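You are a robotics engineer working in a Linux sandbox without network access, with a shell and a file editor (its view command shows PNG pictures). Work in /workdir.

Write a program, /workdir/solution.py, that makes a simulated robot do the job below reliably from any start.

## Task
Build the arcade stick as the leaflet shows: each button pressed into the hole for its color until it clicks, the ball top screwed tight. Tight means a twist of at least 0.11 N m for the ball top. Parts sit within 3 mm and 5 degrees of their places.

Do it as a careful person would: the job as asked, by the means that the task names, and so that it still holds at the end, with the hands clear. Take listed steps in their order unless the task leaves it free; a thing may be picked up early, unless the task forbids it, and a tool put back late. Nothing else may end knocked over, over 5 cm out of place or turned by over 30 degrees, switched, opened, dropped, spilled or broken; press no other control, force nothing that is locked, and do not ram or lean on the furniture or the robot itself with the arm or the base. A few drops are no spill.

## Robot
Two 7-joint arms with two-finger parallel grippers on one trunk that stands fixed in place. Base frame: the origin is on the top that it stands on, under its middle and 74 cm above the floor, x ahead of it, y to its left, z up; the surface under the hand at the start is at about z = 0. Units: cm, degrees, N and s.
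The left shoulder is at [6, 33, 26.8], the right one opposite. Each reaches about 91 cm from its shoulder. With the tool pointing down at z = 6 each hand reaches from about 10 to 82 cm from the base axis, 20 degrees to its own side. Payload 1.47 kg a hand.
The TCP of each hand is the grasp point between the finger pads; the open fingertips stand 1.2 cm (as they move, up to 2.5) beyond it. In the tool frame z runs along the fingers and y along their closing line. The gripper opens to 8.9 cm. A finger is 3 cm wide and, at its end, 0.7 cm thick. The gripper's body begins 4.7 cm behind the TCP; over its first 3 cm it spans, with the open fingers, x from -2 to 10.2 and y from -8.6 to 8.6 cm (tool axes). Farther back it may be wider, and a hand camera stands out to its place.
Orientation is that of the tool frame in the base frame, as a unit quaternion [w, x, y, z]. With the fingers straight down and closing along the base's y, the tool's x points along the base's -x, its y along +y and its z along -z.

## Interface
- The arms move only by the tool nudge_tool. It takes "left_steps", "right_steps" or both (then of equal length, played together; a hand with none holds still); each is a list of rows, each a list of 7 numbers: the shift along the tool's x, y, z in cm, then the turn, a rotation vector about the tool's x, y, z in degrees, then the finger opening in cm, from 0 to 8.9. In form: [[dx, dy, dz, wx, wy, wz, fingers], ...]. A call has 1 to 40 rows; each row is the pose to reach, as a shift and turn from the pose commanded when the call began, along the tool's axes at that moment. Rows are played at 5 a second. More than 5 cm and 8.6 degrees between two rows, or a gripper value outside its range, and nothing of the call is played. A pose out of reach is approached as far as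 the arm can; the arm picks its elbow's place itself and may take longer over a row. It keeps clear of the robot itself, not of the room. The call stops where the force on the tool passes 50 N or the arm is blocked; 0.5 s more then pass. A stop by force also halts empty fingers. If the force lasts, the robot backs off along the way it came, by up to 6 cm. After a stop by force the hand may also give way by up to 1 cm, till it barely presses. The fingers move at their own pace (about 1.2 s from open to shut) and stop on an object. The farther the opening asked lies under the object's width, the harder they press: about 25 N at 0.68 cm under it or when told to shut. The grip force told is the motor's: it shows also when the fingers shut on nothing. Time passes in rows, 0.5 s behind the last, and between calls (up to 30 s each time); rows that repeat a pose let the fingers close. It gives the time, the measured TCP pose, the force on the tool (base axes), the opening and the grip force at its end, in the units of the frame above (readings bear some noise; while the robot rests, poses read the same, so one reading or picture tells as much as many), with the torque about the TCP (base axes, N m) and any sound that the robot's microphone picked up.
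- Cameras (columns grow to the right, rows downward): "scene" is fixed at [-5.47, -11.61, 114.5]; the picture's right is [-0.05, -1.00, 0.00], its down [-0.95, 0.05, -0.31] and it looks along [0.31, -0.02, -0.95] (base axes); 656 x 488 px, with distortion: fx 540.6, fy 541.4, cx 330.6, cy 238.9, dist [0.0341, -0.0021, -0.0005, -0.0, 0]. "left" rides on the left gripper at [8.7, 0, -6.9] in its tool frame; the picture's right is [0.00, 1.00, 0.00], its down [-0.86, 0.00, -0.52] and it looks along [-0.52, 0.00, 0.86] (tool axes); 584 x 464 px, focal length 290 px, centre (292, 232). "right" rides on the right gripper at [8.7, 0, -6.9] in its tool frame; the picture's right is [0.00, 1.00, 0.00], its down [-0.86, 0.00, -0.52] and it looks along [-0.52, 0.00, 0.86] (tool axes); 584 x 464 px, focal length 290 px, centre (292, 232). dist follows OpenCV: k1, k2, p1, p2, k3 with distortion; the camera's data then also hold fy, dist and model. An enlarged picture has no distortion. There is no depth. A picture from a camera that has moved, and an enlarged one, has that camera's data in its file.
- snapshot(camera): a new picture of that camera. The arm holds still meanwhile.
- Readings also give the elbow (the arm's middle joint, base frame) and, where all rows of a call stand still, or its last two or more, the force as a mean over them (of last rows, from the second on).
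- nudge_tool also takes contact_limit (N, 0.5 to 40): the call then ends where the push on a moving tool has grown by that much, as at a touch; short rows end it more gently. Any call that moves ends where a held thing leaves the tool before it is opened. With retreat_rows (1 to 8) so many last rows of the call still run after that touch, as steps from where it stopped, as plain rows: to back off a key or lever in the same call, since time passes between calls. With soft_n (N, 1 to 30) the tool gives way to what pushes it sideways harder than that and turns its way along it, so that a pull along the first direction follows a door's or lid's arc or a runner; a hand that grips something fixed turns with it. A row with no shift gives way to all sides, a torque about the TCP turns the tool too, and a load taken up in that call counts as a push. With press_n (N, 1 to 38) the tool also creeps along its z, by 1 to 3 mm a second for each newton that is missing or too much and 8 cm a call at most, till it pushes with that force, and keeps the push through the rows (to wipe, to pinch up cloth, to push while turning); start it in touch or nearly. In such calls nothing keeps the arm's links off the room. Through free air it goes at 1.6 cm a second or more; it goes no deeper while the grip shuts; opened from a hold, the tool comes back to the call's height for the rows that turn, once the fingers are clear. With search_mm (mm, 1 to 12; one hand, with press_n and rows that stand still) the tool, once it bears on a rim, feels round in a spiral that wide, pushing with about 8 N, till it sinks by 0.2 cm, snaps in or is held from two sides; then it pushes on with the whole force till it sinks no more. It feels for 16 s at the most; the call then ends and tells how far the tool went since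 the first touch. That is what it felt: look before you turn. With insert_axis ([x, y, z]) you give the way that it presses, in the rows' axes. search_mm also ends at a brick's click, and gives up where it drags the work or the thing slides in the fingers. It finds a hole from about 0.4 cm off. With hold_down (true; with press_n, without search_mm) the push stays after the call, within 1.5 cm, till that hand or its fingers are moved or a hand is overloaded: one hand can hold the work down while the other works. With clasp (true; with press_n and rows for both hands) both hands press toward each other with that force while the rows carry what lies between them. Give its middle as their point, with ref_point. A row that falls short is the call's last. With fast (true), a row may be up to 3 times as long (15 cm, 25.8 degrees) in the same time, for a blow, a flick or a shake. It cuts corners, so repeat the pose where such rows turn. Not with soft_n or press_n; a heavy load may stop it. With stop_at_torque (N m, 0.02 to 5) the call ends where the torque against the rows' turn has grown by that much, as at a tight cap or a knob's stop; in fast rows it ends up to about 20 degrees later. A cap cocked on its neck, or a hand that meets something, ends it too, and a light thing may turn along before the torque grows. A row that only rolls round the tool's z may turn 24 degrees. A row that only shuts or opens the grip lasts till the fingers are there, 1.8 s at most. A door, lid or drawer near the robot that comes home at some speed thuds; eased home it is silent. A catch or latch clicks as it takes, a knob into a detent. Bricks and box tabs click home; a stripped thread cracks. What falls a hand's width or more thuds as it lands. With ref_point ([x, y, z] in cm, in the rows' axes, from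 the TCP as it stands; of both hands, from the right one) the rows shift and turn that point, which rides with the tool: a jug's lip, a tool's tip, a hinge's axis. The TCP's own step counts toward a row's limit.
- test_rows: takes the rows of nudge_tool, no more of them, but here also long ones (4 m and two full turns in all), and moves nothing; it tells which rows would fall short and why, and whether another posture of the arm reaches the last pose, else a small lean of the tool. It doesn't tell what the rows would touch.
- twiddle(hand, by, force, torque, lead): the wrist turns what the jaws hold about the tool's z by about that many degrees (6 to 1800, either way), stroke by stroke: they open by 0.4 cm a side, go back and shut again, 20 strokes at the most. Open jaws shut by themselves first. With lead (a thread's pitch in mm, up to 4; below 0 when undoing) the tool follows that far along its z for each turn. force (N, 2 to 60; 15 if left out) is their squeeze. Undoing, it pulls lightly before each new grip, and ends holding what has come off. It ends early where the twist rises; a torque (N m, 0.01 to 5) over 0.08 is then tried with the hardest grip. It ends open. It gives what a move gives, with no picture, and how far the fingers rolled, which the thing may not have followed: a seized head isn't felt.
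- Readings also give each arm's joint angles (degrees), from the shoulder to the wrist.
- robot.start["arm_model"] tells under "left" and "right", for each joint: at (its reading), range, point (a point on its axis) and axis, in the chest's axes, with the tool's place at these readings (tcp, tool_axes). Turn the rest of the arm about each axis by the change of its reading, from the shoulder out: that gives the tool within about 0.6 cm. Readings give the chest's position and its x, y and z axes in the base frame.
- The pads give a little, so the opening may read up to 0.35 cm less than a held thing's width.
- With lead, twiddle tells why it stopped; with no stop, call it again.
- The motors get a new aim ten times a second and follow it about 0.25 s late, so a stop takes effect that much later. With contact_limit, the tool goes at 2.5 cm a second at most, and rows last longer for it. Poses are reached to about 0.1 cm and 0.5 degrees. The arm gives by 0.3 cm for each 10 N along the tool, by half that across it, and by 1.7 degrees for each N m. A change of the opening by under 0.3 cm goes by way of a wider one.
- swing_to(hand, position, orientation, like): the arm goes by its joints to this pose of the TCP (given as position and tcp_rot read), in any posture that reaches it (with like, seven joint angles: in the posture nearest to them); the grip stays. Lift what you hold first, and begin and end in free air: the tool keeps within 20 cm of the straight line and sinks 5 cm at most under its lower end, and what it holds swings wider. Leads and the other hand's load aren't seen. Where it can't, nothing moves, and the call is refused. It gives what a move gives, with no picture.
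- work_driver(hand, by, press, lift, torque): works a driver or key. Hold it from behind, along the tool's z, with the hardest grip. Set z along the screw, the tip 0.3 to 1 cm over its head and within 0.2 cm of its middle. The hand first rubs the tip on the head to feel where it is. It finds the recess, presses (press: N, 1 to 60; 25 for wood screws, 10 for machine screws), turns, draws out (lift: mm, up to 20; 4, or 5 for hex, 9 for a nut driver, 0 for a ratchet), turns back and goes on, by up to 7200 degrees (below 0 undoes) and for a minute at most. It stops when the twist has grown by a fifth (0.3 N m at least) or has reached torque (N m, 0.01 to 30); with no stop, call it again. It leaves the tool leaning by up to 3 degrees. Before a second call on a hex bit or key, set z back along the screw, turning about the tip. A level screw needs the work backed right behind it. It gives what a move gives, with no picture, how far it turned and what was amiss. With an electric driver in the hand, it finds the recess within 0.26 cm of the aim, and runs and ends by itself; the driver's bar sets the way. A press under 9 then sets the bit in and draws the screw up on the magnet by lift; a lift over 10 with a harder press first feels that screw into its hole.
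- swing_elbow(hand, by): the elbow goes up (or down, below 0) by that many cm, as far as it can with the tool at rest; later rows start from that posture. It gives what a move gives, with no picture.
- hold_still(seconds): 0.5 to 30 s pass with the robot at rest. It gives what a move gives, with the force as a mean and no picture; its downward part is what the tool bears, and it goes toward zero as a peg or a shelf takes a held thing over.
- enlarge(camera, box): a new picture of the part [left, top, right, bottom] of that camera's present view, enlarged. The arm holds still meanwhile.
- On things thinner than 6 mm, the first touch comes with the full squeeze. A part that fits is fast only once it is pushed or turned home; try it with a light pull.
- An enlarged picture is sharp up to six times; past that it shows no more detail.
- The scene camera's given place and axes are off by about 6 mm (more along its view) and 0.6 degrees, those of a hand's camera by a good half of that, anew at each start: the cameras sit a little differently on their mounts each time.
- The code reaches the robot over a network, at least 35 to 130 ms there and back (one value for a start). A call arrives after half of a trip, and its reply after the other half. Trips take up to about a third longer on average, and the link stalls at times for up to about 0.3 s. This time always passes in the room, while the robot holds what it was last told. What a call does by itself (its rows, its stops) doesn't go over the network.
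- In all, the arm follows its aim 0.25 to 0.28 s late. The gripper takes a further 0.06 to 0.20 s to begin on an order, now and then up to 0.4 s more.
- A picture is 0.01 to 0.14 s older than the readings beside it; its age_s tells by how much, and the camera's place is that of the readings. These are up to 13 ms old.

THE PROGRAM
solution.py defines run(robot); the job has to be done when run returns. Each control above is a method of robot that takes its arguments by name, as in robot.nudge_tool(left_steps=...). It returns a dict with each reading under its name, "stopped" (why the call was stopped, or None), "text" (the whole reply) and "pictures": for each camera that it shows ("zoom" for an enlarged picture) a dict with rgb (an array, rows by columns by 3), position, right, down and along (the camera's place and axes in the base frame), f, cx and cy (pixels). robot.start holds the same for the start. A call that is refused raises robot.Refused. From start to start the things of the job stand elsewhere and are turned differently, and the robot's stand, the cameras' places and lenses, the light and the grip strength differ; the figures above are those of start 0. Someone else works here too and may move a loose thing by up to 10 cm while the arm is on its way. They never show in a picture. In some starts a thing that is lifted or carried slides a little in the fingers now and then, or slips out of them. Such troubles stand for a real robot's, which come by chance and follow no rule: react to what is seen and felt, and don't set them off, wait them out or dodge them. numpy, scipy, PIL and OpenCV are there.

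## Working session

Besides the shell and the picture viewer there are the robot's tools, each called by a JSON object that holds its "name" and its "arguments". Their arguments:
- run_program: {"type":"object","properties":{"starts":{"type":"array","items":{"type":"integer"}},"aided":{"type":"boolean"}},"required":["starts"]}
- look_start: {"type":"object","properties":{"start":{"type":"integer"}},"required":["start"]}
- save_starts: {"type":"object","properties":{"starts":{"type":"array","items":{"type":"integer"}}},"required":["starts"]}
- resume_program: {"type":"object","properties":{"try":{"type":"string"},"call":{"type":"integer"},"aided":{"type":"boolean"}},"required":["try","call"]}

Start 0 reads:
time: 0.0
left_position: [46.28, -0.18, 36.58]
left_tcp_rot: [0.0, 0.0, 1.0, 0.0]
left_contact_force: [0.9, 0.3, 0.1]
left_moment: [-0.02, 0.0, -0.02]
left_finger_gap: 8.89
left_gripper_force: 0.0
left_joint angles: [25.6, 9.9, 15.9, 82.6, -2.7, 87.9, -138.7]
left_elbow: [14.37, 27.49, 54.99]
right_position: [10.17, -72.87, 27.26]
right_tcp_rot: [0.0, 0.0, 1.0, 0.0]
right_contact_force: [-0.2, -0.5, 0.5]
right_moment: [0.02, 0.02, 0.0]
right_finger_gap: 8.87
right_gripper_force: 0.0
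right_joint angles: [-77.2, -14.8, -6.2, 124.9, -1.7, 69.9, 97.4]
right_elbow: [5.08, -30.65, 56.38]
chest position: [-0.0, 0.0, 26.8]
chest axes: [[1.0, -0.0002, 0.0], [0.0002, 1.0, 0.0], [0.0, 0.0, 1.0]]
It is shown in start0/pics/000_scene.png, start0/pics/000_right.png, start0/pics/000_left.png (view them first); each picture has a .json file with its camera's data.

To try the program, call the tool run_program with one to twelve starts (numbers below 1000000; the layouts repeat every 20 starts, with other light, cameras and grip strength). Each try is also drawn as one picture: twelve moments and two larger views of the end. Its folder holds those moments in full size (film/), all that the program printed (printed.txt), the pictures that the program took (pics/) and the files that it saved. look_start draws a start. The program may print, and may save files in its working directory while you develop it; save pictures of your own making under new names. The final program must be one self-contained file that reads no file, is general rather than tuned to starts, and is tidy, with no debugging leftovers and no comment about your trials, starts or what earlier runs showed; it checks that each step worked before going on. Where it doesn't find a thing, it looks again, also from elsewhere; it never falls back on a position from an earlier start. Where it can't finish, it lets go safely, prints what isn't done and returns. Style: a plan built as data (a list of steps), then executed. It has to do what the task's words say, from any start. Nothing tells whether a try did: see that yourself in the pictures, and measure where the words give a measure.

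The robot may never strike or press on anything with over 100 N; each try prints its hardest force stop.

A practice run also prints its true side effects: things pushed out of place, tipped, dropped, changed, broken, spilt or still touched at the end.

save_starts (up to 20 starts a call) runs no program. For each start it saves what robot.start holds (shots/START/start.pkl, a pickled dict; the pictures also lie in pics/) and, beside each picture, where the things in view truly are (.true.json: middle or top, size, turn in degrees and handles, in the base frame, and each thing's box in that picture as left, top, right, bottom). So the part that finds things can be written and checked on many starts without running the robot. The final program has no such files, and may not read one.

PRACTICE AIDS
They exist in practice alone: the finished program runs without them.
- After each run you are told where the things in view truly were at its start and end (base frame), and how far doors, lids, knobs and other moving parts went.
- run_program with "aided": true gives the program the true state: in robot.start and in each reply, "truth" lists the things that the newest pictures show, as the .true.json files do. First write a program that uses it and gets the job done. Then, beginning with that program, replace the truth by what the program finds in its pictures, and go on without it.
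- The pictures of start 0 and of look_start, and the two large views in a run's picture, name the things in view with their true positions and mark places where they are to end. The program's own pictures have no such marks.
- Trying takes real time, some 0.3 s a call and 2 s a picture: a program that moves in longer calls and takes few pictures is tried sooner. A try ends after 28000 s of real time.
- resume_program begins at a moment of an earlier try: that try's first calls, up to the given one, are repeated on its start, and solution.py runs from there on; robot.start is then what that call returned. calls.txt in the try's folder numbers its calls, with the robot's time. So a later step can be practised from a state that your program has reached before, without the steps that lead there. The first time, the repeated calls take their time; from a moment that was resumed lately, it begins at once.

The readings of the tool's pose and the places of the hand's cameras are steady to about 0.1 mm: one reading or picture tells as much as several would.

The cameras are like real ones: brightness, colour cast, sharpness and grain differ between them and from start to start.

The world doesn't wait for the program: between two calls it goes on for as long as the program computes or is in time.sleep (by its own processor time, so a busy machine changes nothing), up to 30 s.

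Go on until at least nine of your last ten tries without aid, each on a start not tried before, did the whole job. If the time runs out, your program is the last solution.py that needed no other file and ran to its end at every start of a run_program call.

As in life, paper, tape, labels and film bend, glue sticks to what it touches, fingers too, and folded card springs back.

```bash
cd /workdir; ls -laR . | head -50; cat start0/pics/*.json; nproc; free -g; python3 -c "import cv2, scipy, numpy; print(cv2.__version__, scipy.__version__, numpy.__version__)"
```

```text
.:
total 16
drwxr-xr-x  4 agent agent 4096 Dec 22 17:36 .
drwxr-xr-x 22 root  root  4096 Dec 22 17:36 ..
drwxr-xr-x  2 agent agent 4096 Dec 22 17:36 pics
drwxr-xr-x  3 agent agent 4096 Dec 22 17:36 start0

./pics:
total 8
drwxr-xr-x 2 agent agent 4096 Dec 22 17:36 .
drwxr-xr-x 4 agent agent 4096 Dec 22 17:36 ..

./start0:
total 12
drwxr-xr-x 3 agent agent 4096 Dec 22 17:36 .
drwxr-xr-x 4 agent agent 4096 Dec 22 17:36 ..
drwxr-xr-x 2 agent agent 4096 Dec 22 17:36 pics

./start0/pics:
total 1140
drwxr-xr-x 2 agent agent   4096 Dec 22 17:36 .
drwxr-xr-x 3 agent agent   4096 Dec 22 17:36 ..
-rw-r--r-- 1 agent agent    192 Jan  1  1970 000_left.json
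-rw-r--r-- 1 agent agent 350273 Jan  1  1970 000_left.png
-rw-r--r-- 1 agent agent    192 Jan  1  1970 000_right.json
-rw-r--r-- 1 agent agent 352720 Jan  1  1970 000_right.png
-rw-r--r-- 1 agent agent    274 Jan  1  1970 000_scene.json
-rw-r--r-- 1 agent agent 437756 Jan  1  1970 000_scene.png
{"position": [37.58, -0.2, 43.43], "right": [0.0011, 1.0, 0.0005], "down": [0.8564, -0.0012, 0.5162], "along": [0.5162, -0.0001, -0.8564], "f": 290.2, "cx": 292.0, "cy": 232.0, "age_s": 0.035}{"position": [1.49, -72.71, 34.21], "right": [0.0005, 1.0, 0.0007], "down": [0.8564, -0.0008, 0.5162], "along": [0.5162, 0.0004, -0.8564], "f": 290.2, "cx": 292.0, "cy": 232.0, "age_s": 0.035}{"position": [-5.47, -11.61, 114.5], "right": [-0.0546, -0.9985, 0.0], "down": [-0.9507, 0.0519, -0.3057], "along": [0.3053, -0.0167, -0.9521], "f": 540.6, "cx": 330.6, "cy": 238.9, "fy": 541.4, "dist": [0.0341, -0.0021, -0.0005, -0.0, 0], "model": "radial", "age_s": 0.023}2
               total        used        free      shared  buff/cache   available
Mem:               3           0           3           0           0           3
Swap:              0           0           0
4.12.0 1.16.1 2.3.5
```

View /workdir/start0/pics/000_scene.png

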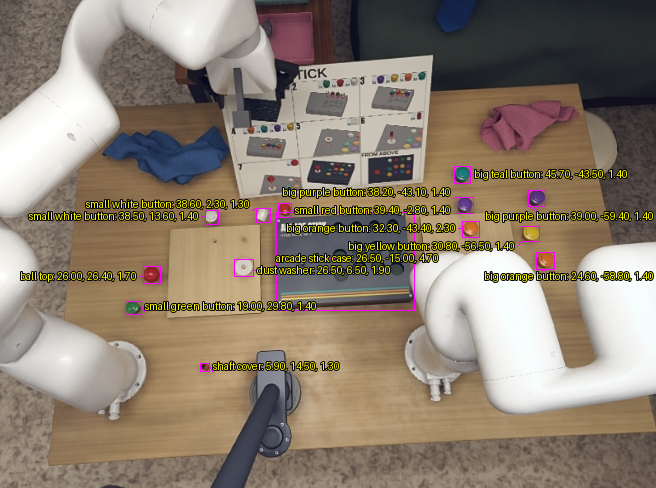

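View /workdir/start0/pics/000_left.png

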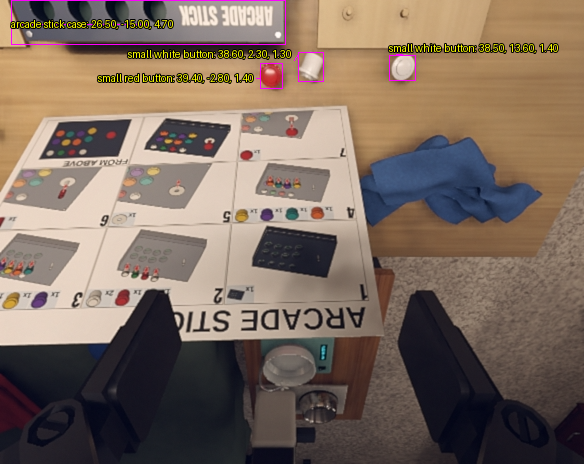

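View /workdir/start0/pics/000_right.png

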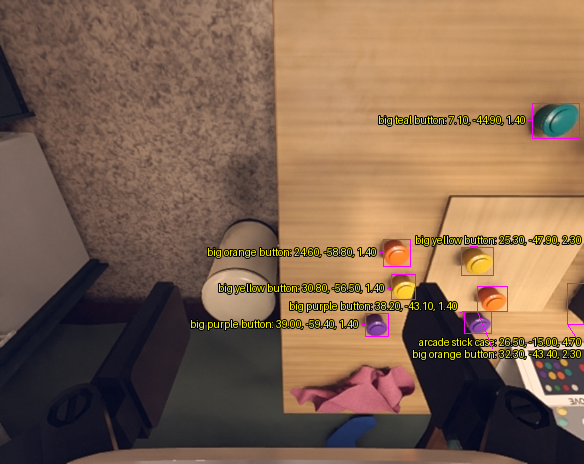

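{"name": "save_starts", "arguments": {"starts": [0,1,2,3,4,5,6,7,8,9,10,11,12,13,14,15,16,17,18,19]}}

```text
shots/0: start.pkl, pics/000_scene.true.json, pics/000_right.true.json, pics/000_left.true.json
shots/1: start.pkl, pics/000_scene.true.json, pics/000_right.true.json, pics/000_left.true.json
shots/2: start.pkl, pics/000_scene.true.json, pics/000_right.true.json, pics/000_left.true.json
shots/3: start.pkl, pics/000_scene.true.json, pics/000_right.true.json, pics/000_left.true.json
shots/4: start.pkl, pics/000_scene.true.json, pics/000_right.true.json, pics/000_left.true.json
shots/5: start.pkl, pics/000_scene.true.json, pics/000_right.true.json, pics/000_left.true.json
shots/6: start.pkl, pics/000_scene.true.json, pics/000_right.true.json, pics/000_left.true.json
shots/7: start.pkl, pics/000_scene.true.json, pics/000_right.true.json, pics/000_left.true.json
shots/8: start.pkl, pics/000_scene.true.json, pics/000_right.true.json, pics/000_left.true.json
shots/9: start.pkl, pics/000_scene.true.json, pics/000_right.true.json, pics/000_left.true.json
shots/10: start.pkl, pics/000_scene.true.json, pics/000_right.true.json, pics/000_left.true.json
shots/11: start.pkl, pics/000_scene.true.json, pics/000_right.true.json, pics/000_left.true.json
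shots/12: start.pkl, pics/000_scene.true.json, pics/000_right.true.json, pics/000_left.true.json
shots/13: start.pkl, pics/000_scene.true.json, pics/000_right.true.json, pics/000_left.true.json
shots/14: start.pkl, pics/000_scene.true.json, pics/000_right.true.json, pics/000_left.true.json
shots/15: start.pkl, pics/000_scene.true.json, pics/000_right.true.json, pics/000_left.true.json
shots/16: start.pkl, pics/000_scene.true.json, pics/000_right.true.json, pics/000_left.true.json
shots/17: start.pkl, pics/000_scene.true.json, pics/000_right.true.json, pics/000_left.true.json
shots/18: start.pkl, pics/000_scene.true.json, pics/000_right.true.json, pics/000_left.true.json
shots/19: start.pkl, pics/000_scene.true.json, pics/000_right.true.json, pics/000_left.true.json
```

{"name": "look_start", "arguments": {"start": 1}}

```text
time: 0.0
left_position: [49.38, -0.18, 33.36]
left_tcp_rot: [0.0, 0.0, 1.0, 0.0]
left_contact_force: [0.0, -0.4, 0.1]
left_moment: [0.01, -0.02, -0.01]
left_finger_gap: 8.87
left_gripper_force: 0.1
left_joint angles: [21.7, 14.6, 18.9, 82.2, -4.7, 84.0, -139.5]
left_elbow: [16.69, 26.79, 53.95]
right_position: [18.62, -71.01, 28.17]
right_tcp_rot: [0.0, 0.0, 1.0, 0.0]
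right_contact_force: [-0.1, -1.2, 0.3]
right_moment: [0.02, -0.06, -0.02]
right_finger_gap: 8.88
right_gripper_force: 0.0
right_joint angles: [-70.7, -14.9, -0.9, 123.6, -0.2, 71.4, 108.6]
right_elbow: [4.91, -30.6, 56.69]
chest position: [-0.0, 0.01, 26.8]
chest axes: [[1.0, 0.0, 0.0], [0.0, 1.0, 0.0], [0.0, 0.0, 1.0]]
pictures: runs/002_start1/pics/000_scene.png, runs/002_start1/pics/000_right.png, runs/002_start1/pics/000_left.png
```

```bash
cd /workdir; ls . shots/0 shots/0/pics runs/*; cat shots/0/pics/000_scene.true.json; python3 -c "
import pickle
d=pickle.load(open('shots/0/start.pkl','rb'))
for k,v in d.items():
    if k=='pictures':
        for c,p in v.items(): print(c,{a:(b if a!='rgb' else b.shape) for a,b in p.items()})
    else: print(repr(k),v)
"
```

```text
.:
pics
runs
shots
start0

runs/002_start1:
pics

shots/0:
pics
start.pkl

shots/0/pics:
000_left.json
000_left.png
000_left.true.json
000_right.json
000_right.png
000_right.true.json
000_scene.json
000_scene.png
000_scene.true.json
{"time_s": 0.0, "things": [{"name": "arcade stick case", "centre": [26.5, -15.0, 4.7], "size": [28.0, 19.0, 9.3], "yaw": -90.0, "tilt": 0, "foot_top_z": [0.0, 9.3], "box": [276, 212, 414, 310]}, {"name": "dust washer", "centre": [26.5, 6.5, 1.9], "size": [3.8, 3.6, 0.2], "yaw": -90.0, "tilt": 0, "foot_top_z": [1.8, 2.0], "box": [234, 259, 253, 276]}, {"name": "shaft cover", "centre": [5.9, 14.5, 1.3], "size": [1.4, 1.3, 2.6], "yaw": 58.0, "tilt": 0, "foot_top_z": [0.0, 2.6], "box": [200, 363, 209, 371]}, {"name": "ball top", "centre": [26.0, 26.4, 1.7], "size": [3.5, 3.5, 3.3], "yaw": 122.0, "tilt": 0, "foot_top_z": [0.0, 3.3], "box": [143, 266, 160, 283]}, {"name": "big teal button", "centre": [45.7, -43.5, 1.4], "size": [3.4, 3.4, 2.8], "yaw": 111.0, "tilt": 0, "foot_top_z":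 [0.0, 2.8], "box": [454, 166, 470, 183]}, {"name": "big orange button", "centre": [32.3, -43.4, 2.3], "size": [3.4, 3.4, 2.8], "yaw": 36.0, "tilt": 0, "foot_top_z": [0.9, 3.7], "box": [462, 221, 479, 237]}, {"name": "big yellow button", "centre": [30.8, -56.5, 1.4], "size": [3.4, 3.4, 2.8], "yaw": -75.0, "tilt": 0, "foot_top_z": [0.0, 2.8], "box": [521, 226, 539, 241]}, {"name": "big purple button", "centre": [38.2, -43.1, 1.4], "size": [3.4, 3.4, 2.8], "yaw": -116.0, "tilt": 0, "foot_top_z": [0.0, 2.8], "box": [457, 197, 473, 213]}, {"name": "big yellow button", "centre": [25.3, -47.9, 2.3], "size": [3.4, 3.4, 2.8], "yaw": -46.0, "tilt": 0, "foot_top_z": [0.9, 3.7]}, {"name": "big purple button", "centre": [39.0, -59.4, 1.4], "size": [3.4, 3.4, 2.8], "yaw": -97.0, "tilt": 0, "foot_top_z": [0.0, 2.8], "box": [528, 190, 545, 206]}, {"name": "big teal button", "centre": [7.1, -44.9, 1.4], "size": [3.4, 3.4, 2.8], "yaw": -65.0, "tilt": 0, "foot_top_z": [0.0, 2.8]}, {"name": "big orange button", "centre": [24.6, -58.8, 1.4], "size": [3.4, 3.4, 2.8], "yaw": -106.0, "tilt": 0, "foot_top_z": [0.0, 2.8], "box": [536, 252, 554, 269]}, {"name": "small white button", "centre": [38.6, 2.3, 1.3], "size": [2.8, 2.8, 2.8], "yaw": -117.0, "tilt": 83, "foot_top_z": [-0.6, 3.2], "box": [256, 208, 270, 222]}, {"name": "small red button", "centre": [39.4, -2.8, 1.4], "size": [2.8, 2.8, 2.8], "yaw": -77.0, "tilt": 0, "foot_top_z": [0.0, 2.8], "box": [278, 203, 291, 217]}, {"name": "small green button", "centre": [19.0, 29.8, 1.4], "size": [2.8, 2.8, 2.8], "yaw": 147.0, "tilt": 0, "foot_top_z": [0.0, 2.8], "box": [125, 301, 141, 314]}, {"name": "small white button", "centre": [38.5, 13.6, 1.4], "size": [2.8, 2.8, 2.8], "yaw": 125.0, "tilt": 0, "foot_top_z": [0.0, 2.8], "box": [205, 210, 218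, 224]}]}'stopped' None
'text' time: 0.0
left_position: [46.28, -0.18, 36.58]
left_tcp_rot: [0.0, 0.0, 1.0, 0.0]
left_contact_force: [0.9, 0.3, 0.1]
left_moment: [-0.02, 0.0, -0.02]
left_finger_gap: 8.89
left_gripper_force: 0.0
left_joint angles: [25.6, 9.9, 15.9, 82.6, -2.7, 87.9, -138.7]
left_elbow: [14.37, 27.49, 54.99]
right_position: [10.17, -72.87, 27.26]
right_tcp_rot: [0.0, 0.0, 1.0, 0.0]
right_contact_force: [-0.2, -0.5, 0.5]
right_moment: [0.02, 0.02, 0.0]
right_finger_gap: 8.87
right_gripper_force: 0.0
right_joint angles: [-77.2, -14.8, -6.2, 124.9, -1.7, 69.9, 97.4]
right_elbow: [5.08, -30.65, 56.38]
chest position: [-0.0, 0.0, 26.8]
chest axes: [[1.0, -0.0002, 0.0], [0.0002, 1.0, 0.0], [0.0, 0.0, 1.0]]
'time' 0.0
'left_position' [46.28, -0.18, 36.58]
'left_tcp_rot' [0.0, 0.0, 1.0, 0.0]
'left_contact_force' [0.9, 0.3, 0.1]
'left_moment' [-0.02, 0.0, -0.02]
'left_finger_gap' 8.89
'left_gripper_force' 0.0
'left_joint angles' [25.6, 9.9, 15.9, 82.6, -2.7, 87.9, -138.7]
'left_elbow' [14.37, 27.49, 54.99]
'right_position' [10.17, -72.87, 27.26]
'right_tcp_rot' [0.0, 0.0, 1.0, 0.0]
'right_contact_force' [-0.2, -0.5, 0.5]
'right_moment' [0.02, 0.02, 0.0]
'right_finger_gap' 8.87
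'right_gripper_force' 0.0
'right_joint angles' [-77.2, -14.8, -6.2, 124.9, -1.7, 69.9, 97.4]
'right_elbow' [5.08, -30.65, 56.38]
'chest position' [-0.0, 0.0, 26.8]
'chest axes' [[1.0, -0.0002, 0.0], [0.0002, 1.0, 0.0], [0.0, 0.0, 1.0]]
scene {'position': array([ -5.47, -11.61, 114.5 ]), 'right': array([-0.0546, -0.9985,  0.    ]), 'down': array([-0.9507,  0.0519, -0.3057]), 'along': array([ 0.3053, -0.0167, -0.9521]), 'f': 540.6, 'cx': 330.6, 'cy': 238.9, 'fy': 541.4, 'dist': array([ 0.0341, -0.0021, -0.0005, -0.    ,  0.    ]), 'model': 'radial', 'age_s': 0.023, 'rgb': (488, 656, 3)}
right {'position': array([  1.49, -72.71,  34.21]), 'right': array([5.e-04, 1.e+00, 7.e-04]), 'down': array([ 8.564e-01, -8.000e-04,  5.162e-01]), 'along': array([ 5.162e-01,  4.000e-04, -8.564e-01]), 'f': 290.2, 'cx': 292.0, 'cy': 232.0, 'age_s': 0.035, 'rgb': (464, 584, 3)}
left {'position': array([37.58, -0.2 , 43.43]), 'right': array([1.1e-03, 1.0e+00, 5.0e-04]), 'down': array([ 0.8564, -0.0012,  0.5162]), 'along': array([ 5.162e-01, -1.000e-04, -8.564e-01]), 'f': 290.2, 'cx': 292.0, 'cy': 232.0, 'age_s': 0.035, 'rgb': (464, 584, 3)}
'arm_model' {'left': {'at': [25.58, 9.91, 15.89, 82.6, -2.7, 87.85, -138.68], 'range': [[-175.0, 175.0], [-116.0, 118.0], [-175.0, 175.0], [-3.0, 181.0], [-175.0, 175.0], [-95.0, 178.0], [-175.0, 175.0]], 'point': [[6.0, 33.0, 0.0], [6.0, 33.0, 0.0], [10.55, 30.82, 28.87], [14.42, 27.38, 28.0], [40.57, 4.85, 34.45], [40.57, 4.85, 34.45], [46.28, -0.17, 24.75]], 'axis': [[0.0, 0.0, -1.0], [0.4318, 0.902, 0.0], [-0.1553, 0.0743, -0.9851], [0.6585, 0.7511, -0.0471], [-0.7502, 0.6601, 0.0374], [0.6606, 0.7508, -0.0001], [0.0, 0.0001, 1.0]], 'slides': [False, False, False, False, False, False, False], 'tcp': [46.28, -0.17, 9.77], 'tool_axes': [[-1.0, 0.0003, 0.0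], [0.0003, 1.0, -0.0001], [0.0, -0.0001, -1.0]]}, 'right': {'at': [-77.17, -14.82, -6.19, 124.88, -1.69, 69.87, 97.42], 'range': [[-175.0, 175.0], [-116.0, 118.0], [-175.0, 175.0], [-3.0, 181.0], [-175.0, 175.0], [-95.0, 178.0], [-175.0, 175.0]], 'point': [[6.0, -33.0, 0.0], [6.0, -33.0, 0.0], [4.34, -25.69, 28.33], [4.9, -30.74, 29.66], [9.18, -65.3, 25.15], [9.18, -65.3, 25.15], [10.16, -72.83, 15.45]], 'axis': [[0.0, 0.0, 1.0], [0.975, 0.2221, 0.0], [-0.0568, 0.2495, 0.9667], [0.9925, 0.1191, 0.0276], [0.1213, -0.9311, -0.3441], [0.9916, 0.1292, 0.0], [0.0, -0.0001, -1.0]], 'slides': [False, False, False, False, False, False, False], 'tcp': [10.16, -72.84, 0.47], 'tool_axes': [[-1.0, 0.0, 0.0], [0.0, 1.0, -0.0001], [0.0, -0.0001, -1.0]]}}
```

View /workdir/runs/002_start1/pics/000_scene.png

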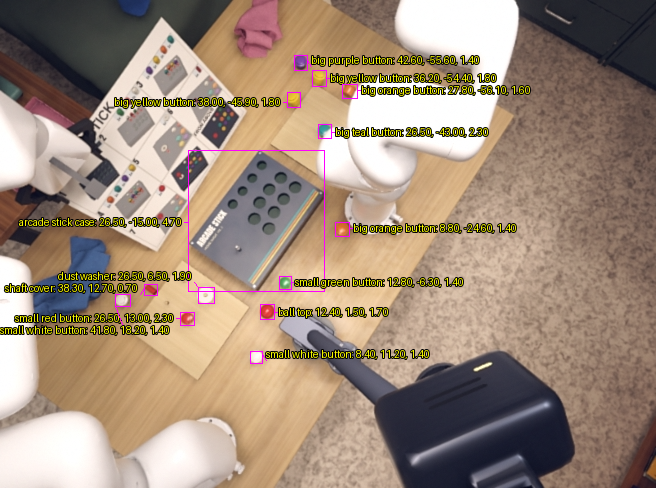

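```bash
cd /workdir; cat > survey.py <<'E'
import json,pickle,numpy as np,cv2
for s in range(20):
    T={}
    allt=[]
    for c in ['scene','left','right']:
        for t in json.load(open(f'shots/{s}/pics/000_{c}.true.json'))['things']:
            k=(t['name'],tuple(t['centre']))
            T[k]=t
    d=pickle.load(open(f'shots/{s}/start.pkl','rb'))
    print('---',s,len(T),d['left_position'],d['right_position'],d['pictures']['scene']['position'],d['pictures']['scene']['rgb'].shape, d['chest position'], d['pictures']['left']['f'],d['pictures']['right']['f'])
    for k in sorted(T):
        t=T[k]; print('  ',t['name'],t['centre'],t['size'],t['yaw'],t['tilt'],t['foot_top_z'], {a:b for a,b in t.items() if a not in ('name','centre','size','yaw','tilt','foot_top_z','box')} or '')
ims=[pickle.load(open(f'shots/{s}/start.pkl','rb'))['pictures']['scene']['rgb'] for s in range(20)]
for j in range(0,20,6):
    tiles=[cv2.resize(i,(656,488)) for i in ims[j:j+6]]
    while len(tiles)<6: tiles.append(np.zeros_like(tiles[0]))
    m=np.vstack([np.hstack(tiles[:3]),np.hstack(tiles[3:])])
    cv2.imwrite(f'pics/m{j}.png',m[...,::-1])
E
python3 survey.py > survey.txt; head -c 14000 survey.txt; grep -e '---' -e case survey.txt
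```

```text
--- 0 16 [46.28, -0.18, 36.58] [10.17, -72.87, 27.26] [ -5.47 -11.61 114.5 ] (488, 656, 3) [-0.0, 0.0, 26.8] 290.2 290.2
   arcade stick case [26.5, -15.0, 4.7] [28.0, 19.0, 9.3] -90.0 0 [0.0, 9.3] 
   ball top [26.0, 26.4, 1.7] [3.5, 3.5, 3.3] 122.0 0 [0.0, 3.3] 
   big orange button [24.6, -58.8, 1.4] [3.4, 3.4, 2.8] -106.0 0 [0.0, 2.8] 
   big orange button [32.3, -43.4, 2.3] [3.4, 3.4, 2.8] 36.0 0 [0.9, 3.7] 
   big purple button [38.2, -43.1, 1.4] [3.4, 3.4, 2.8] -116.0 0 [0.0, 2.8] 
   big purple button [39.0, -59.4, 1.4] [3.4, 3.4, 2.8] -97.0 0 [0.0, 2.8] 
   big teal button [7.1, -44.9, 1.4] [3.4, 3.4, 2.8] -65.0 0 [0.0, 2.8] 
   big teal button [45.7, -43.5, 1.4] [3.4, 3.4, 2.8] 111.0 0 [0.0, 2.8] 
   big yellow button [25.3, -47.9, 2.3] [3.4, 3.4, 2.8] -46.0 0 [0.9, 3.7] 
   big yellow button [30.8, -56.5, 1.4] [3.4, 3.4, 2.8] -75.0 0 [0.0, 2.8] 
   dust washer [26.5, 6.5, 1.9] [3.8, 3.6, 0.2] -90.0 0 [1.8, 2.0] 
   shaft cover [5.9, 14.5, 1.3] [1.4, 1.3, 2.6] 58.0 0 [0.0, 2.6] 
   small green button [19.0, 29.8, 1.4] [2.8, 2.8, 2.8] 147.0 0 [0.0, 2.8] 
   small red button [39.4, -2.8, 1.4] [2.8, 2.8, 2.8] -77.0 0 [0.0, 2.8] 
   small white button [38.5, 13.6, 1.4] [2.8, 2.8, 2.8] 125.0 0 [0.0, 2.8] 
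   small white button [38.6, 2.3, 1.3] [2.8, 2.8, 2.8] -117.0 83 [-0.6, 3.2] 
--- 1 16 [49.38, -0.18, 33.36] [18.62, -71.01, 28.17] [ -3.5   -2.14 112.72] (488, 656, 3) [-0.0, 0.01, 26.8] 290.2 290.2
   arcade stick case [26.5, -15.0, 4.7] [28.0, 19.0, 9.3] -90.0 0 [0.0, 9.3] 
   ball top [12.4, 1.5, 1.7] [3.5, 3.5, 3.3] -155.0 0 [0.0, 3.3] 
   big orange button [8.8, -24.6, 1.4] [3.4, 3.4, 2.8] -124.0 0 [0.0, 2.8] 
   big orange button [27.8, -56.1, 1.6] [3.4, 3.4, 2.8] 176.0 83 [-0.9, 4.0] 
   big purple button [8.1, -58.0, 1.4] [3.4, 3.4, 2.8] 165.0 0 [0.0, 2.8] 
   big purple button [42.6, -55.6, 1.4] [3.4, 3.4, 2.8] -142.0 0 [0.0, 2.8] 
   big teal button [8.4, -44.7, 1.4] [3.4, 3.4, 2.8] 146.0 0 [0.0, 2.8] 
   big teal button [26.5, -43.0, 2.3] [3.4, 3.4, 2.8] -90.0 0 [0.9, 3.7] 
   big yellow button [36.2, -54.4, 1.8] [3.4, 3.4, 2.8] 35.0 24 [-0.4, 4.0] 
   big yellow button [38.0, -45.9, 1.8] [3.4, 3.4, 2.8] 98.0 23 [-0.3, 3.8] 
   dust washer [26.5, 6.5, 1.9] [3.8, 3.6, 0.2] -90.0 0 [1.8, 2.0] 
   shaft cover [38.3, 12.7, 0.7] [1.4, 1.3, 2.6] -91.0 90 [-0.2, 1.5] 
   small green button [12.8, -6.3, 1.4] [2.8, 2.8, 2.8] -144.0 0 [0.0, 2.8] 
   small red button [26.5, 13.0, 2.3] [2.8, 2.8, 2.8] -90.0 0 [0.9, 3.7] 
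   small white button [8.4, 11.2, 1.4] [2.8, 2.8, 2.8] -96.0 0 [0.0, 2.8] 
   small white button [41.8, 18.2, 1.4] [2.8, 2.8, 2.8] 99.0 0 [0.0, 2.8] 
--- 2 16 [40.29, 22.8, 33.26] [38.07, -9.19, 32.16] [-24.5   53.08  85.75] (488, 656, 3) [-0.0, 0.01, 26.8] 290.2 290.2
   arcade stick case [31.5, 0.0, 4.7] [28.0, 19.0, 9.3] -90.0 0 [0.0, 9.3] 
   ball top [43.5, 23.9, 1.7] [3.5, 3.5, 3.3] -13.0 0 [0.0, 3.3] 
   big orange button [15.6, 4.8, 1.4] [3.4, 3.4, 2.8] 45.0 0 [0.0, 2.8] 
   big orange button [44.8, -45.6, 1.4] [3.4, 3.4, 2.8] -36.0 0 [0.0, 2.8] 
   big purple button [11.7, -14.0, 1.4] [3.4, 3.4, 2.8] 45.0 0 [0.0, 2.8] 
   big purple button [36.6, -43.4, 1.4] [3.4, 3.4, 2.8] -83.0 0 [0.0, 2.8] 
   big teal button [15.2, -39.3, 1.4] [3.4, 3.4, 2.8] 164.0 0 [0.0, 2.8] 
   big teal button [49.9, -27.6, 1.4] [3.4, 3.4, 2.8] 1.0 0 [0.0, 2.8] 
   big yellow button [29.1, -43.0, 1.4] [3.4, 3.4, 2.8] -36.0 0 [0.0, 2.8] 
   big yellow button [38.0, -21.5, 2.3] [3.4, 3.4, 2.8] -90.0 0 [0.9, 3.7] 
   dust washer [31.5, 21.5, 1.9] [3.8, 3.6, 0.2] -90.0 0 [1.8, 2.0] 
   leaflet [59.9, -0.5, 13.3] [42.0, 19.3, 26.5] -82.0 0 [0.0, 26.5] 
   shaft cover [44.6, 1.2, 1.3] [1.4, 1.3, 2.6] -166.0 0 [0.0, 2.6] 
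   small green button [31.8, 42.7, 1.4] [2.8, 2.8, 2.8] 58.0 0 [0.0, 2.8] 
   small red button [5.5, 12.2, 1.4] [2.8, 2.8, 2.8] -170.0 0 [0.0, 2.8] 
   small white button [50.0, 25.6, 1.4] [2.8, 2.8, 2.8] 17.0 0 [0.0, 2.8] 
--- 3 16 [38.27, 25.97, 36.07] [44.9, -11.22, 26.27] [ -4.68  11.99 108.38] (488, 656, 3) [0.02, 0.01, 26.81] 290.2 290.2
   arcade stick case [31.5, 0.0, 4.7] [28.0, 19.0, 9.3] -90.0 0 [0.0, 9.3] 
   ball top [43.7, 29.2, 1.7] [3.5, 3.5, 3.3] -1.0 0 [0.0, 3.3] 
   big orange button [15.4, 3.1, 1.4] [3.4, 3.4, 2.8] -93.0 0 [0.0, 2.8] 
   big orange button [31.5, -34.5, 2.3] [3.4, 3.4, 2.8] -90.0 0 [0.9, 3.7] 
   big purple button [37.1, -46.9, 1.4] [3.4, 3.4, 2.8] 60.0 0 [0.0, 2.8] 
   big purple button [49.2, -30.3, 1.4] [3.4, 3.4, 2.8] -98.0 0 [0.0, 2.8] 
   big teal button [23.9, -37.6, 2.3] [3.4, 3.4, 2.8] -138.0 0 [0.9, 3.7] 
   big teal button [37.7, -36.7, 2.3] [3.4, 3.4, 2.8] -154.0 0 [0.9, 3.7] 
   big yellow button [24.6, -43.6, 1.4] [3.4, 3.4, 2.8] -17.0 0 [0.0, 2.8] 
   big yellow button [52.0, -24.1, 1.4] [3.4, 3.4, 2.8] -124.0 0 [0.0, 2.8] 
   dust washer [31.5, 21.5, 1.9] [3.8, 3.6, 0.2] -90.0 0 [1.8, 2.0] 
   shaft cover [16.7, 15.0, 1.3] [1.4, 1.3, 2.6] -135.0 0 [0.0, 2.6] 
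   small green button [20.8, 43.8, 1.4] [2.8, 2.8, 2.8] -75.0 0 [0.0, 2.8] 
   small red button [16.3, 28.6, 1.4] [2.8, 2.8, 2.8] 61.0 0 [0.0, 2.8] 
   small white button [19.0, 15.3, 1.3] [2.8, 2.8, 2.8] 125.0 83 [-0.8, 3.3] 
   small white button [29.8, 43.0, 1.4] [2.8, 2.8, 2.8] 86.0 0 [0.0, 2.8] 
--- 4 16 [46.26, -1.46, 33.34] [11.99, -72.58, 25.98] [ -20.61 -107.9    49.41] (488, 656, 3) [-0.01, -0.0, 26.81] 290.2 290.2
   arcade stick case [26.5, -15.0, 4.7] [28.0, 19.0, 9.3] -90.0 0 [0.0, 9.3] 
   ball top [33.0, 6.5, 3.0] [3.5, 3.5, 3.3] -90.0 0 [1.3, 4.6] 
   big orange button [20.0, -36.5, 2.3] [3.4, 3.4, 2.8] -90.0 0 [0.9, 3.7] 
   big orange button [33.2, -40.9, 2.3] [3.4, 3.4, 2.8] -122.0 0 [0.9, 3.7] 
   big purple button [8.3, -49.9, 1.4] [3.4, 3.4, 2.8] -52.0 0 [0.0, 2.8] 
   big purple button [35.6, -61.4, 1.4] [3.4, 3.4, 2.8] 171.0 0 [0.0, 2.8] 
   big teal button [12.4, -56.1, 1.4] [3.4, 3.4, 2.8] -65.0 0 [0.0, 2.8] 
   big teal button [43.1, -55.4, 1.4] [3.4, 3.4, 2.8] 2.0 0 [0.0, 2.8] 
   big yellow button [32.8, -51.0, 2.3] [3.4, 3.4, 2.8] -163.0 0 [0.9, 3.7] 
   big yellow button [43.4, -47.3, 1.4] [3.4, 3.4, 2.8] -155.0 0 [0.0, 2.8] 
--- 0 16 [46.28, -0.18, 36.58] [10.17, -72.87, 27.26] [ -5.47 -11.61 114.5 ] (488, 656, 3) [-0.0, 0.0, 26.8] 290.2 290.2
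   arcade stick case [26.5, -15.0, 4.7] [28.0, 19.0, 9.3] -90.0 0 [0.0, 9.3] 
--- 1 16 [49.38, -0.18, 33.36] [18.62, -71.01, 28.17] [ -3.5   -2.14 112.72] (488, 656, 3) [-0.0, 0.01, 26.8] 290.2 290.2
   arcade stick case [26.5, -15.0, 4.7] [28.0, 19.0, 9.3] -90.0 0 [0.0, 9.3] 
--- 2 16 [40.29, 22.8, 33.26] [38.07, -9.19, 32.16] [-24.5   53.08  85.75] (488, 656, 3) [-0.0, 0.01, 26.8] 290.2 290.2
   arcade stick case [31.5, 0.0, 4.7] [28.0, 19.0, 9.3] -90.0 0 [0.0, 9.3] 
--- 3 16 [38.27, 25.97, 36.07] [44.9, -11.22, 26.27] [ -4.68  11.99 108.38] (488, 656, 3) [0.02, 0.01, 26.81] 290.2 290.2
   arcade stick case [31.5, 0.0, 4.7] [28.0, 19.0, 9.3] -90.0 0 [0.0, 9.3] 
--- 4 16 [46.26, -1.46, 33.34] [11.99, -72.58, 25.98] [ -20.61 -107.9    49.41] (488, 656, 3) [-0.01, -0.0, 26.81] 290.2 290.2
   arcade stick case [26.5, -15.0, 4.7] [28.0, 19.0, 9.3] -90.0 0 [0.0, 9.3] Traceback (most recent call last):
  File "/workdir/survey.py", line 12, in <module>
    t=T[k]; print('  ',t['name'],t['centre'],t['size'],t['yaw'],t['tilt'],t['foot_top_z'], {a:b for a,b in t.items() if a not in ('name','centre','size','yaw','tilt','foot_top_z','box')} or '')
                                             ~^^^^^^^^
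KeyError: 'size'
```

View /workdir/pics/m0.png

```text
The path /workdir/pics/m0.png does not exist. Please provide a valid path.
```

```bash
cd /workdir; sed -i "s/t\['size'\],t\['yaw'\],t\['tilt'\],t\['foot_top_z'\]/t.get('size'),t.get('yaw'),t.get('tilt'),t.get('foot_top_z')/; s/tuple(t\['centre'\])/tuple(t.get('centre',()))/; s/t\['name'\],t\['centre'\],t.get/t['name'],t.get('centre'),t.get/" survey.py; python3 survey.py > survey.txt; grep -e '---' -e case -e leaflet -e washer survey.txt; echo; grep -v -e ' 0 \[' -e '---' survey.txt; grep ball survey.txt; grep cover survey.txt
```

```text
--- 0 16 [46.28, -0.18, 36.58] [10.17, -72.87, 27.26] [ -5.47 -11.61 114.5 ] (488, 656, 3) [-0.0, 0.0, 26.8] 290.2 290.2
   arcade stick case [26.5, -15.0, 4.7] [28.0, 19.0, 9.3] -90.0 0 [0.0, 9.3] 
   dust washer [26.5, 6.5, 1.9] [3.8, 3.6, 0.2] -90.0 0 [1.8, 2.0] 
--- 1 16 [49.38, -0.18, 33.36] [18.62, -71.01, 28.17] [ -3.5   -2.14 112.72] (488, 656, 3) [-0.0, 0.01, 26.8] 290.2 290.2
   arcade stick case [26.5, -15.0, 4.7] [28.0, 19.0, 9.3] -90.0 0 [0.0, 9.3] 
   dust washer [26.5, 6.5, 1.9] [3.8, 3.6, 0.2] -90.0 0 [1.8, 2.0] 
--- 2 16 [40.29, 22.8, 33.26] [38.07, -9.19, 32.16] [-24.5   53.08  85.75] (488, 656, 3) [-0.0, 0.01, 26.8] 290.2 290.2
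   arcade stick case [31.5, 0.0, 4.7] [28.0, 19.0, 9.3] -90.0 0 [0.0, 9.3] 
   dust washer [31.5, 21.5, 1.9] [3.8, 3.6, 0.2] -90.0 0 [1.8, 2.0] 
   leaflet [59.9, -0.5, 13.3] [42.0, 19.3, 26.5] -82.0 0 [0.0, 26.5] 
--- 3 16 [38.27, 25.97, 36.07] [44.9, -11.22, 26.27] [ -4.68  11.99 108.38] (488, 656, 3) [0.02, 0.01, 26.81] 290.2 290.2
   arcade stick case [31.5, 0.0, 4.7] [28.0, 19.0, 9.3] -90.0 0 [0.0, 9.3] 
   dust washer [31.5, 21.5, 1.9] [3.8, 3.6, 0.2] -90.0 0 [1.8, 2.0] 
--- 4 16 [46.26, -1.46, 33.34] [11.99, -72.58, 25.98] [ -20.61 -107.9    49.41] (488, 656, 3) [-0.01, -0.0, 26.81] 290.2 290.2
   arcade stick case [26.5, -15.0, 4.7] [28.0, 19.0, 9.3] -90.0 0 [0.0, 9.3] 
   leaflet [52.4, -20.7, 13.3] [42.0, 19.3, 26.5] -90.0 0 [0.0, 26.5] 
--- 5 16 [35.88, 15.64, 33.06] [45.19, -10.07, 27.95] [ -3.1   18.84 109.43] (488, 656, 3) [0.0, 0.0, 26.8] 290.2 290.2
   arcade stick case [31.5, 0.0, 4.7] [28.0, 19.0, 9.3] -90.0 0 [0.0, 9.3] 
   dust washer [31.5, 21.5, 1.9] [3.8, 3.6, 0.2] -90.0 0 [1.8, 2.0] 
--- 6 16 [37.92, 51.65, 29.61] [39.09, 2.29, 36.2] [  6.29 106.51  56.96] (488, 656, 3) [-0.02, 0.02, 26.8] 290.2 290.2
   arcade stick case [31.5, 20.0, 4.7] [28.0, 19.0, 9.3] -90.0 0 [0.0, 9.3] 
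   dust washer [31.5, 41.5, 1.9] [3.8, 3.6, 0.2] -90.0 0 [1.8, 2.0] 
--- 7 16 [45.58, -8.02, 26.93] [45.93, -48.36, 26.76] [ -43.59 -133.83  130.  ] (488, 656, 3) [-0.0, -0.01, 26.81] 290.2 290.2
   arcade stick case [31.5, -20.0, 4.7] [28.0, 19.0, 9.3] -90.0 0 [0.0, 9.3] 
   dust washer [31.5, 1.5, 1.9] [3.8, 3.6, 0.2] -90.0 0 [1.8, 2.0] 
   leaflet [58.2, -12.0, 13.3] [42.0, 19.3, 26.5] -91.0 0 [0.0, 26.5] 
--- 8 16 [41.84, 19.81, 26.1] [37.71, -10.51, 29.52] [-18.73  -3.06 140.94] (488, 656, 3) [-0.0, -0.01, 26.79] 290.2 290.2
   arcade stick case [31.5, 0.0, 4.7] [28.0, 19.0, 9.3] -90.0 0 [0.0, 9.3] 
   dust washer [31.8, 20.9, 1.9] [3.8, 3.6, 0.2] -91.0 0 [1.8, 2.0] 
--- 9 16 [31.91, 2.97, 36.99] [11.34, -72.7, 33.15] [  3.95 -20.05 115.23] (488, 656, 3) [-0.0, -0.0, 26.8] 290.2 290.2
   arcade stick case [31.5, -20.0, 4.7] [28.0, 19.0, 9.3] -90.0 0 [0.0, 9.3] 
   dust washer [31.5, 1.5, 1.9] [3.8, 3.6, 0.2] -90.0 0 [1.8, 2.0] 
--- 10 16 [46.25, -1.36, 31.1] [37.32, -27.38, 36.99] [  1.74 -21.43 113.59] (488, 656, 3) [0.01, -0.01, 26.81] 290.2 290.2
   arcade stick case [31.5, -10.0, 4.7] [28.0, 19.0, 9.3] -90.0 0 [0.0, 9.3] 
   dust washer [31.5, 11.5, 1.9] [3.8, 3.6, 0.2] -90.0 0 [1.8, 2.0] 
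--- 11 16 [38.6, 6.7, 31.04] [38.67, -36.77, 33.64] [ -62.46 -118.82  127.14] (488, 656, 3) [0.01, 0.0, 26.8] 290.2 290.2
   arcade stick case [31.5, -10.0, 4.7] [28.0, 19.0, 9.3] -90.0 0 [0.0, 9.3] 
   dust washer [31.5, 13.1, 1.9] [3.8, 3.6, 0.2] -90.0 0 [1.8, 2.0] 
--- 12 16 [37.62, 26.88, 35.23] [38.38, -7.89, 29.33] [-10.4    4.92 110.06] (488, 656, 3) [-0.0, -0.01, 26.8] 290.2 290.2
   arcade stick case [31.5, 0.0, 4.7] [28.0, 19.0, 9.3] -90.0 0 [0.0, 9.3] 
   dust washer [31.5, 21.5, 1.9] [3.8, 3.6, 0.2] -90.0 0 [1.8, 2.0] 
--- 13 16 [43.71, 15.18, 27.92] [38.9, -25.09, 31.63] [-23.14 -14.75 140.8 ] (488, 656, 3) [-0.01, -0.01, 26.8] 290.2 290.2
   arcade stick case [31.5, -10.0, 4.7] [28.0, 19.0, 9.3] -90.0 0 [0.0, 9.3] 
   dust washer [31.5, 11.5, 1.9] [3.8, 3.6, 0.2] -90.0 0 [1.8, 2.0] 
--- 14 16 [46.64, 23.43, 28.41] [36.92, -13.05, 35.76] [  1.85 -84.74  56.63] (488, 656, 3) [0.01, 0.01, 26.8] 290.2 290.2
   arcade stick case [31.5, 0.0, 4.7] [28.0, 19.0, 9.3] -90.0 0 [0.0, 9.3] 
   dust washer [31.5, 21.5, 1.9] [3.8, 3.6, 0.2] -90.0 0 [1.8, 2.0] 
--- 15 16 [38.88, -4.7, 29.14] [6.83, -73.05, 31.85] [-41.55 -95.75  41.77] (488, 656, 3) [-0.0, -0.0, 26.81] 290.2 290.2
   arcade stick case [31.5, -20.0, 4.7] [28.0, 19.0, 9.3] -90.0 0 [0.0, 9.3] 
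   dust washer [31.5, 1.5, 1.9] [3.8, 3.6, 0.2] -90.0 0 [1.8, 2.0] 
--- 16 16 [34.94, 52.54, 33.18] [46.25, 1.4, 26.95] [-9.25 96.42 66.63] (488, 656, 3) [0.02, -0.01, 26.8] 290.2 290.2
   arcade stick case [31.5, 20.0, 4.7] [28.0, 19.0, 9.3] -90.0 0 [0.0, 9.3] 
   dust washer [32.3, 43.3, 1.9] [3.8, 3.6, 0.2] -88.0 0 [1.8, 2.0] 
   leaflet [58.2, 17.2, 13.3] [42.0, 19.3, 26.5] -89.0 0 [0.0, 26.5] 
--- 17 16 [40.06, 23.17, 26.24] [35.67, -16.15, 32.17] [-9.38 -0.63 78.36] (488, 656, 3) [-0.01, -0.03, 26.8] 290.2 290.2
   arcade stick case [31.5, 0.0, 4.7] [28.0, 19.0, 9.3] -90.0 0 [0.0, 9.3] 
   dust washer [31.5, 21.5, 1.9] [3.8, 3.6, 0.2] -90.0 0 [1.8, 2.0] 
--- 18 16 [43.73, 47.82, 35.05] [39.0, 3.51, 29.57] [-13.28 -25.94  90.02] (488, 656, 3) [-0.01, -0.01, 26.78] 290.2 290.2
   arcade stick case [31.5, 20.0, 4.7] [28.0, 19.0, 9.3] -90.0 0 [0.0, 9.3] 
   dust washer [31.5, 41.5, 1.9] [3.8, 3.6, 0.2] -90.0 0 [1.8, 2.0] 
--- 19 16 [38.84, 25.15, 35.1] [38.42, -7.63, 29.81] [ -2.73  19.09 109.44] (488, 656, 3) [0.0, -0.0, 26.79] 290.2 290.2
   arcade stick case [31.5, 0.0, 4.7] [28.0, 19.0, 9.3] -90.0 0 [0.0, 9.3] 
   dust washer [31.5, 21.5, 1.9] [3.8, 3.6, 0.2] -90.0 0 [1.8, 2.0] 

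   small white button [38.6, 2.3, 1.3] [2.8, 2.8, 2.8] -117.0 83 [-0.6, 3.2] 
   big orange button [27.8, -56.1, 1.6] [3.4, 3.4, 2.8] 176.0 83 [-0.9, 4.0] 
   big yellow button [36.2, -54.4, 1.8] [3.4, 3.4, 2.8] 35.0 24 [-0.4, 4.0] 
   big yellow button [38.0, -45.9, 1.8] [3.4, 3.4, 2.8] 98.0 23 [-0.3, 3.8] 
   shaft cover [38.3, 12.7, 0.7] [1.4, 1.3, 2.6] -91.0 90 [-0.2, 1.5] 
   small white button [19.0, 15.3, 1.3] [2.8, 2.8, 2.8] 125.0 83 [-0.8, 3.3] 
   blue dish towel [53.6, 23.5, 1.9] None None None None {'corners': [[61.0, 12.5, 0.1], [59.4, 36.1, 0.3], [55.6, 39.3, 0.1], [51.4, 11.8, 0.3]], 'top_z': 5.6, 'own_corners': [[55.6, 39.3, 0.1], [60.3, 27.2, 0.1], [61.0, 12.5, 0.1], [57.7, 15.2, 1.3]], 'lies_open': 0.24}
   big teal button [26.5, -41.1, 1.6] [3.4, 3.4, 2.8] 6.0 83 [-0.6, 3.7] 
   shaft cover [19.9, 21.3, 0.7] [1.4, 1.3, 2.6] -87.0 90 [-0.2, 1.5] 
   big teal button [24.4, -50.1, 1.6] [3.4, 3.4, 2.8] -3.0 83 [-0.6, 3.7] 
   blue dish towel [58.7, 28.6, 1.9] None None None None {'corners': [[66.0, 17.4, 0.1], [64.5, 41.1, 0.3], [60.6, 44.3, 0.1], [57.8, 16.1, 1.4]], 'top_z': 5.6, 'own_corners': [[60.6, 44.3, 0.1], [65.3, 32.2, 0.1], [66.0, 17.4, 0.1], [63.3, 21.0, 1.3]], 'lies_open': 0.24}
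   blue dish towel [58.6, 38.5, 1.9] None None None None {'corners': [[66.0, 27.5, 0.1], [64.4, 51.1, 0.3], [60.6, 54.3, 0.1], [56.4, 26.8, 0.3]], 'top_z': 5.6, 'own_corners': [[60.6, 54.3, 0.1], [65.3, 42.2, 0.1], [66.0, 27.5, 0.1], [62.7, 30.2, 1.3]], 'lies_open': 0.24}
   big orange button [37.1, -60.2, 1.6] [3.4, 3.4, 2.8] -180.0 83 [-0.6, 3.7] 
   ball top [52.2, 47.7, 1.7] [3.5, 3.5, 3.3] 69.0 55 [-1.1, 4.5] 
   small green button [44.7, 44.7, 1.3] [2.8, 2.8, 2.8] 59.0 83 [-0.5, 3.1] 
   small white button [16.9, 24.9, 1.3] [2.8, 2.8, 2.8] -85.0 83 [-0.5, 3.1] 
   ball top [26.0, 26.4, 1.7] [3.5, 3.5, 3.3] 122.0 0 [0.0, 3.3] 
   ball top [12.4, 1.5, 1.7] [3.5, 3.5, 3.3] -155.0 0 [0.0, 3.3] 
   ball top [43.5, 23.9, 1.7] [3.5, 3.5, 3.3] -13.0 0 [0.0, 3.3] 
   ball top [43.7, 29.2, 1.7] [3.5, 3.5, 3.3] -1.0 0 [0.0, 3.3] 
   ball top [33.0, 6.5, 3.0] [3.5, 3.5, 3.3] -90.0 0 [1.3, 4.6] 
   ball top [18.9, 20.7, 1.7] [3.5, 3.5, 3.3] -171.0 0 [0.0, 3.3] 
   ball top [17.7, 45.8, 1.7] [3.5, 3.5, 3.3] -127.0 0 [0.0, 3.3] 
   ball top [38.3, 20.8, 3.0] [3.5, 3.5, 3.3] -91.0 0 [1.3, 4.6] 
   ball top [22.3, 23.9, 1.7] [3.5, 3.5, 3.3] 47.0 0 [0.0, 3.3] 
   ball top [45.4, 15.9, 1.7] [3.5, 3.5, 3.3] 11.0 0 [0.0, 3.3] 
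   ball top [43.1, 10.3, 1.7] [3.5, 3.5, 3.3] -157.0 0 [0.0, 3.3] 
   ball top [16.9, 33.1, 1.7] [3.5, 3.5, 3.3] 47.0 0 [0.0, 3.3] 
   ball top [19.0, 25.5, 1.7] [3.5, 3.5, 3.3] 24.0 0 [0.0, 3.3] 
   ball top [45.0, 30.7, 1.7] [3.5, 3.5, 3.3] -10.0 0 [0.0, 3.3] 
   ball top [15.8, -10.1, 1.7] [3.5, 3.5, 3.3] 141.0 0 [0.0, 3.3] 
   ball top [52.2, 47.7, 1.7] [3.5, 3.5, 3.3] 69.0 55 [-1.1, 4.5] 
   ball top [16.7, 21.3, 1.7] [3.5, 3.5, 3.3] -55.0 0 [0.0, 3.3] 
   ball top [44.0, 50.2, 1.7] [3.5, 3.5, 3.3] 103.0 0 [0.0, 3.3] 
   ball top [43.9, 17.2, 1.7] [3.5, 3.5, 3.3] 133.0 0 [0.0, 3.3] 
   shaft cover [5.9, 14.5, 1.3] [1.4, 1.3, 2.6] 58.0 0 [0.0, 2.6] 
   shaft cover [38.3, 12.7, 0.7] [1.4, 1.3, 2.6] -91.0 90 [-0.2, 1.5] 
   shaft cover [44.6, 1.2, 1.3] [1.4, 1.3, 2.6] -166.0 0 [0.0, 2.6] 
   shaft cover [16.7, 15.0, 1.3] [1.4, 1.3, 2.6] -135.0 0 [0.0, 2.6] 
   shaft cover [42.3, 29.9, 1.3] [1.4, 1.3, 2.6] 142.0 0 [0.0, 2.6] 
   shaft cover [21.5, 62.6, 1.3] [1.4, 1.3, 2.6] -76.0 0 [0.0, 2.6] 
   shaft cover [45.0, -1.6, 1.3] [1.4, 1.3, 2.6] 79.0 0 [0.0, 2.6] 
   shaft cover [45.1, 16.3, 1.3] [1.4, 1.3, 2.6] -25.0 0 [0.0, 2.6] 
   shaft cover [15.1, 5.9, 1.3] [1.4, 1.3, 2.6] -178.0 0 [0.0, 2.6] 
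   shaft cover [52.1, 18.8, 1.3] [1.4, 1.3, 2.6] 72.0 0 [0.0, 2.6] 
   shaft cover [23.3, 34.6, 1.3] [1.4, 1.3, 2.6] -61.0 0 [0.0, 2.6] 
   shaft cover [19.9, 21.3, 0.7] [1.4, 1.3, 2.6] -87.0 90 [-0.2, 1.5] 
   shaft cover [17.7, 19.3, 1.3] [1.4, 1.3, 2.6] 101.0 0 [0.0, 2.6] 
   shaft cover [45.9, 12.9, 1.3] [1.4, 1.3, 2.6] -126.0 0 [0.0, 2.6] 
   shaft cover [8.8, 10.6, 1.3] [1.4, 1.3, 2.6] 145.0 0 [0.0, 2.6] 
   shaft cover [42.7, 36.9, 1.3] [1.4, 1.3, 2.6] 24.0 0 [0.0, 2.6] 
   shaft cover [17.8, 15.8, 1.3] [1.4, 1.3, 2.6] 46.0 0 [0.0, 2.6] 
   shaft cover [41.4, 36.2, 1.3] [1.4, 1.3, 2.6] -16.0 0 [0.0, 2.6] 
   shaft cover [17.5, 40.6, 1.3] [1.4, 1.3, 2.6] 153.0 0 [0.0, 2.6] 
```

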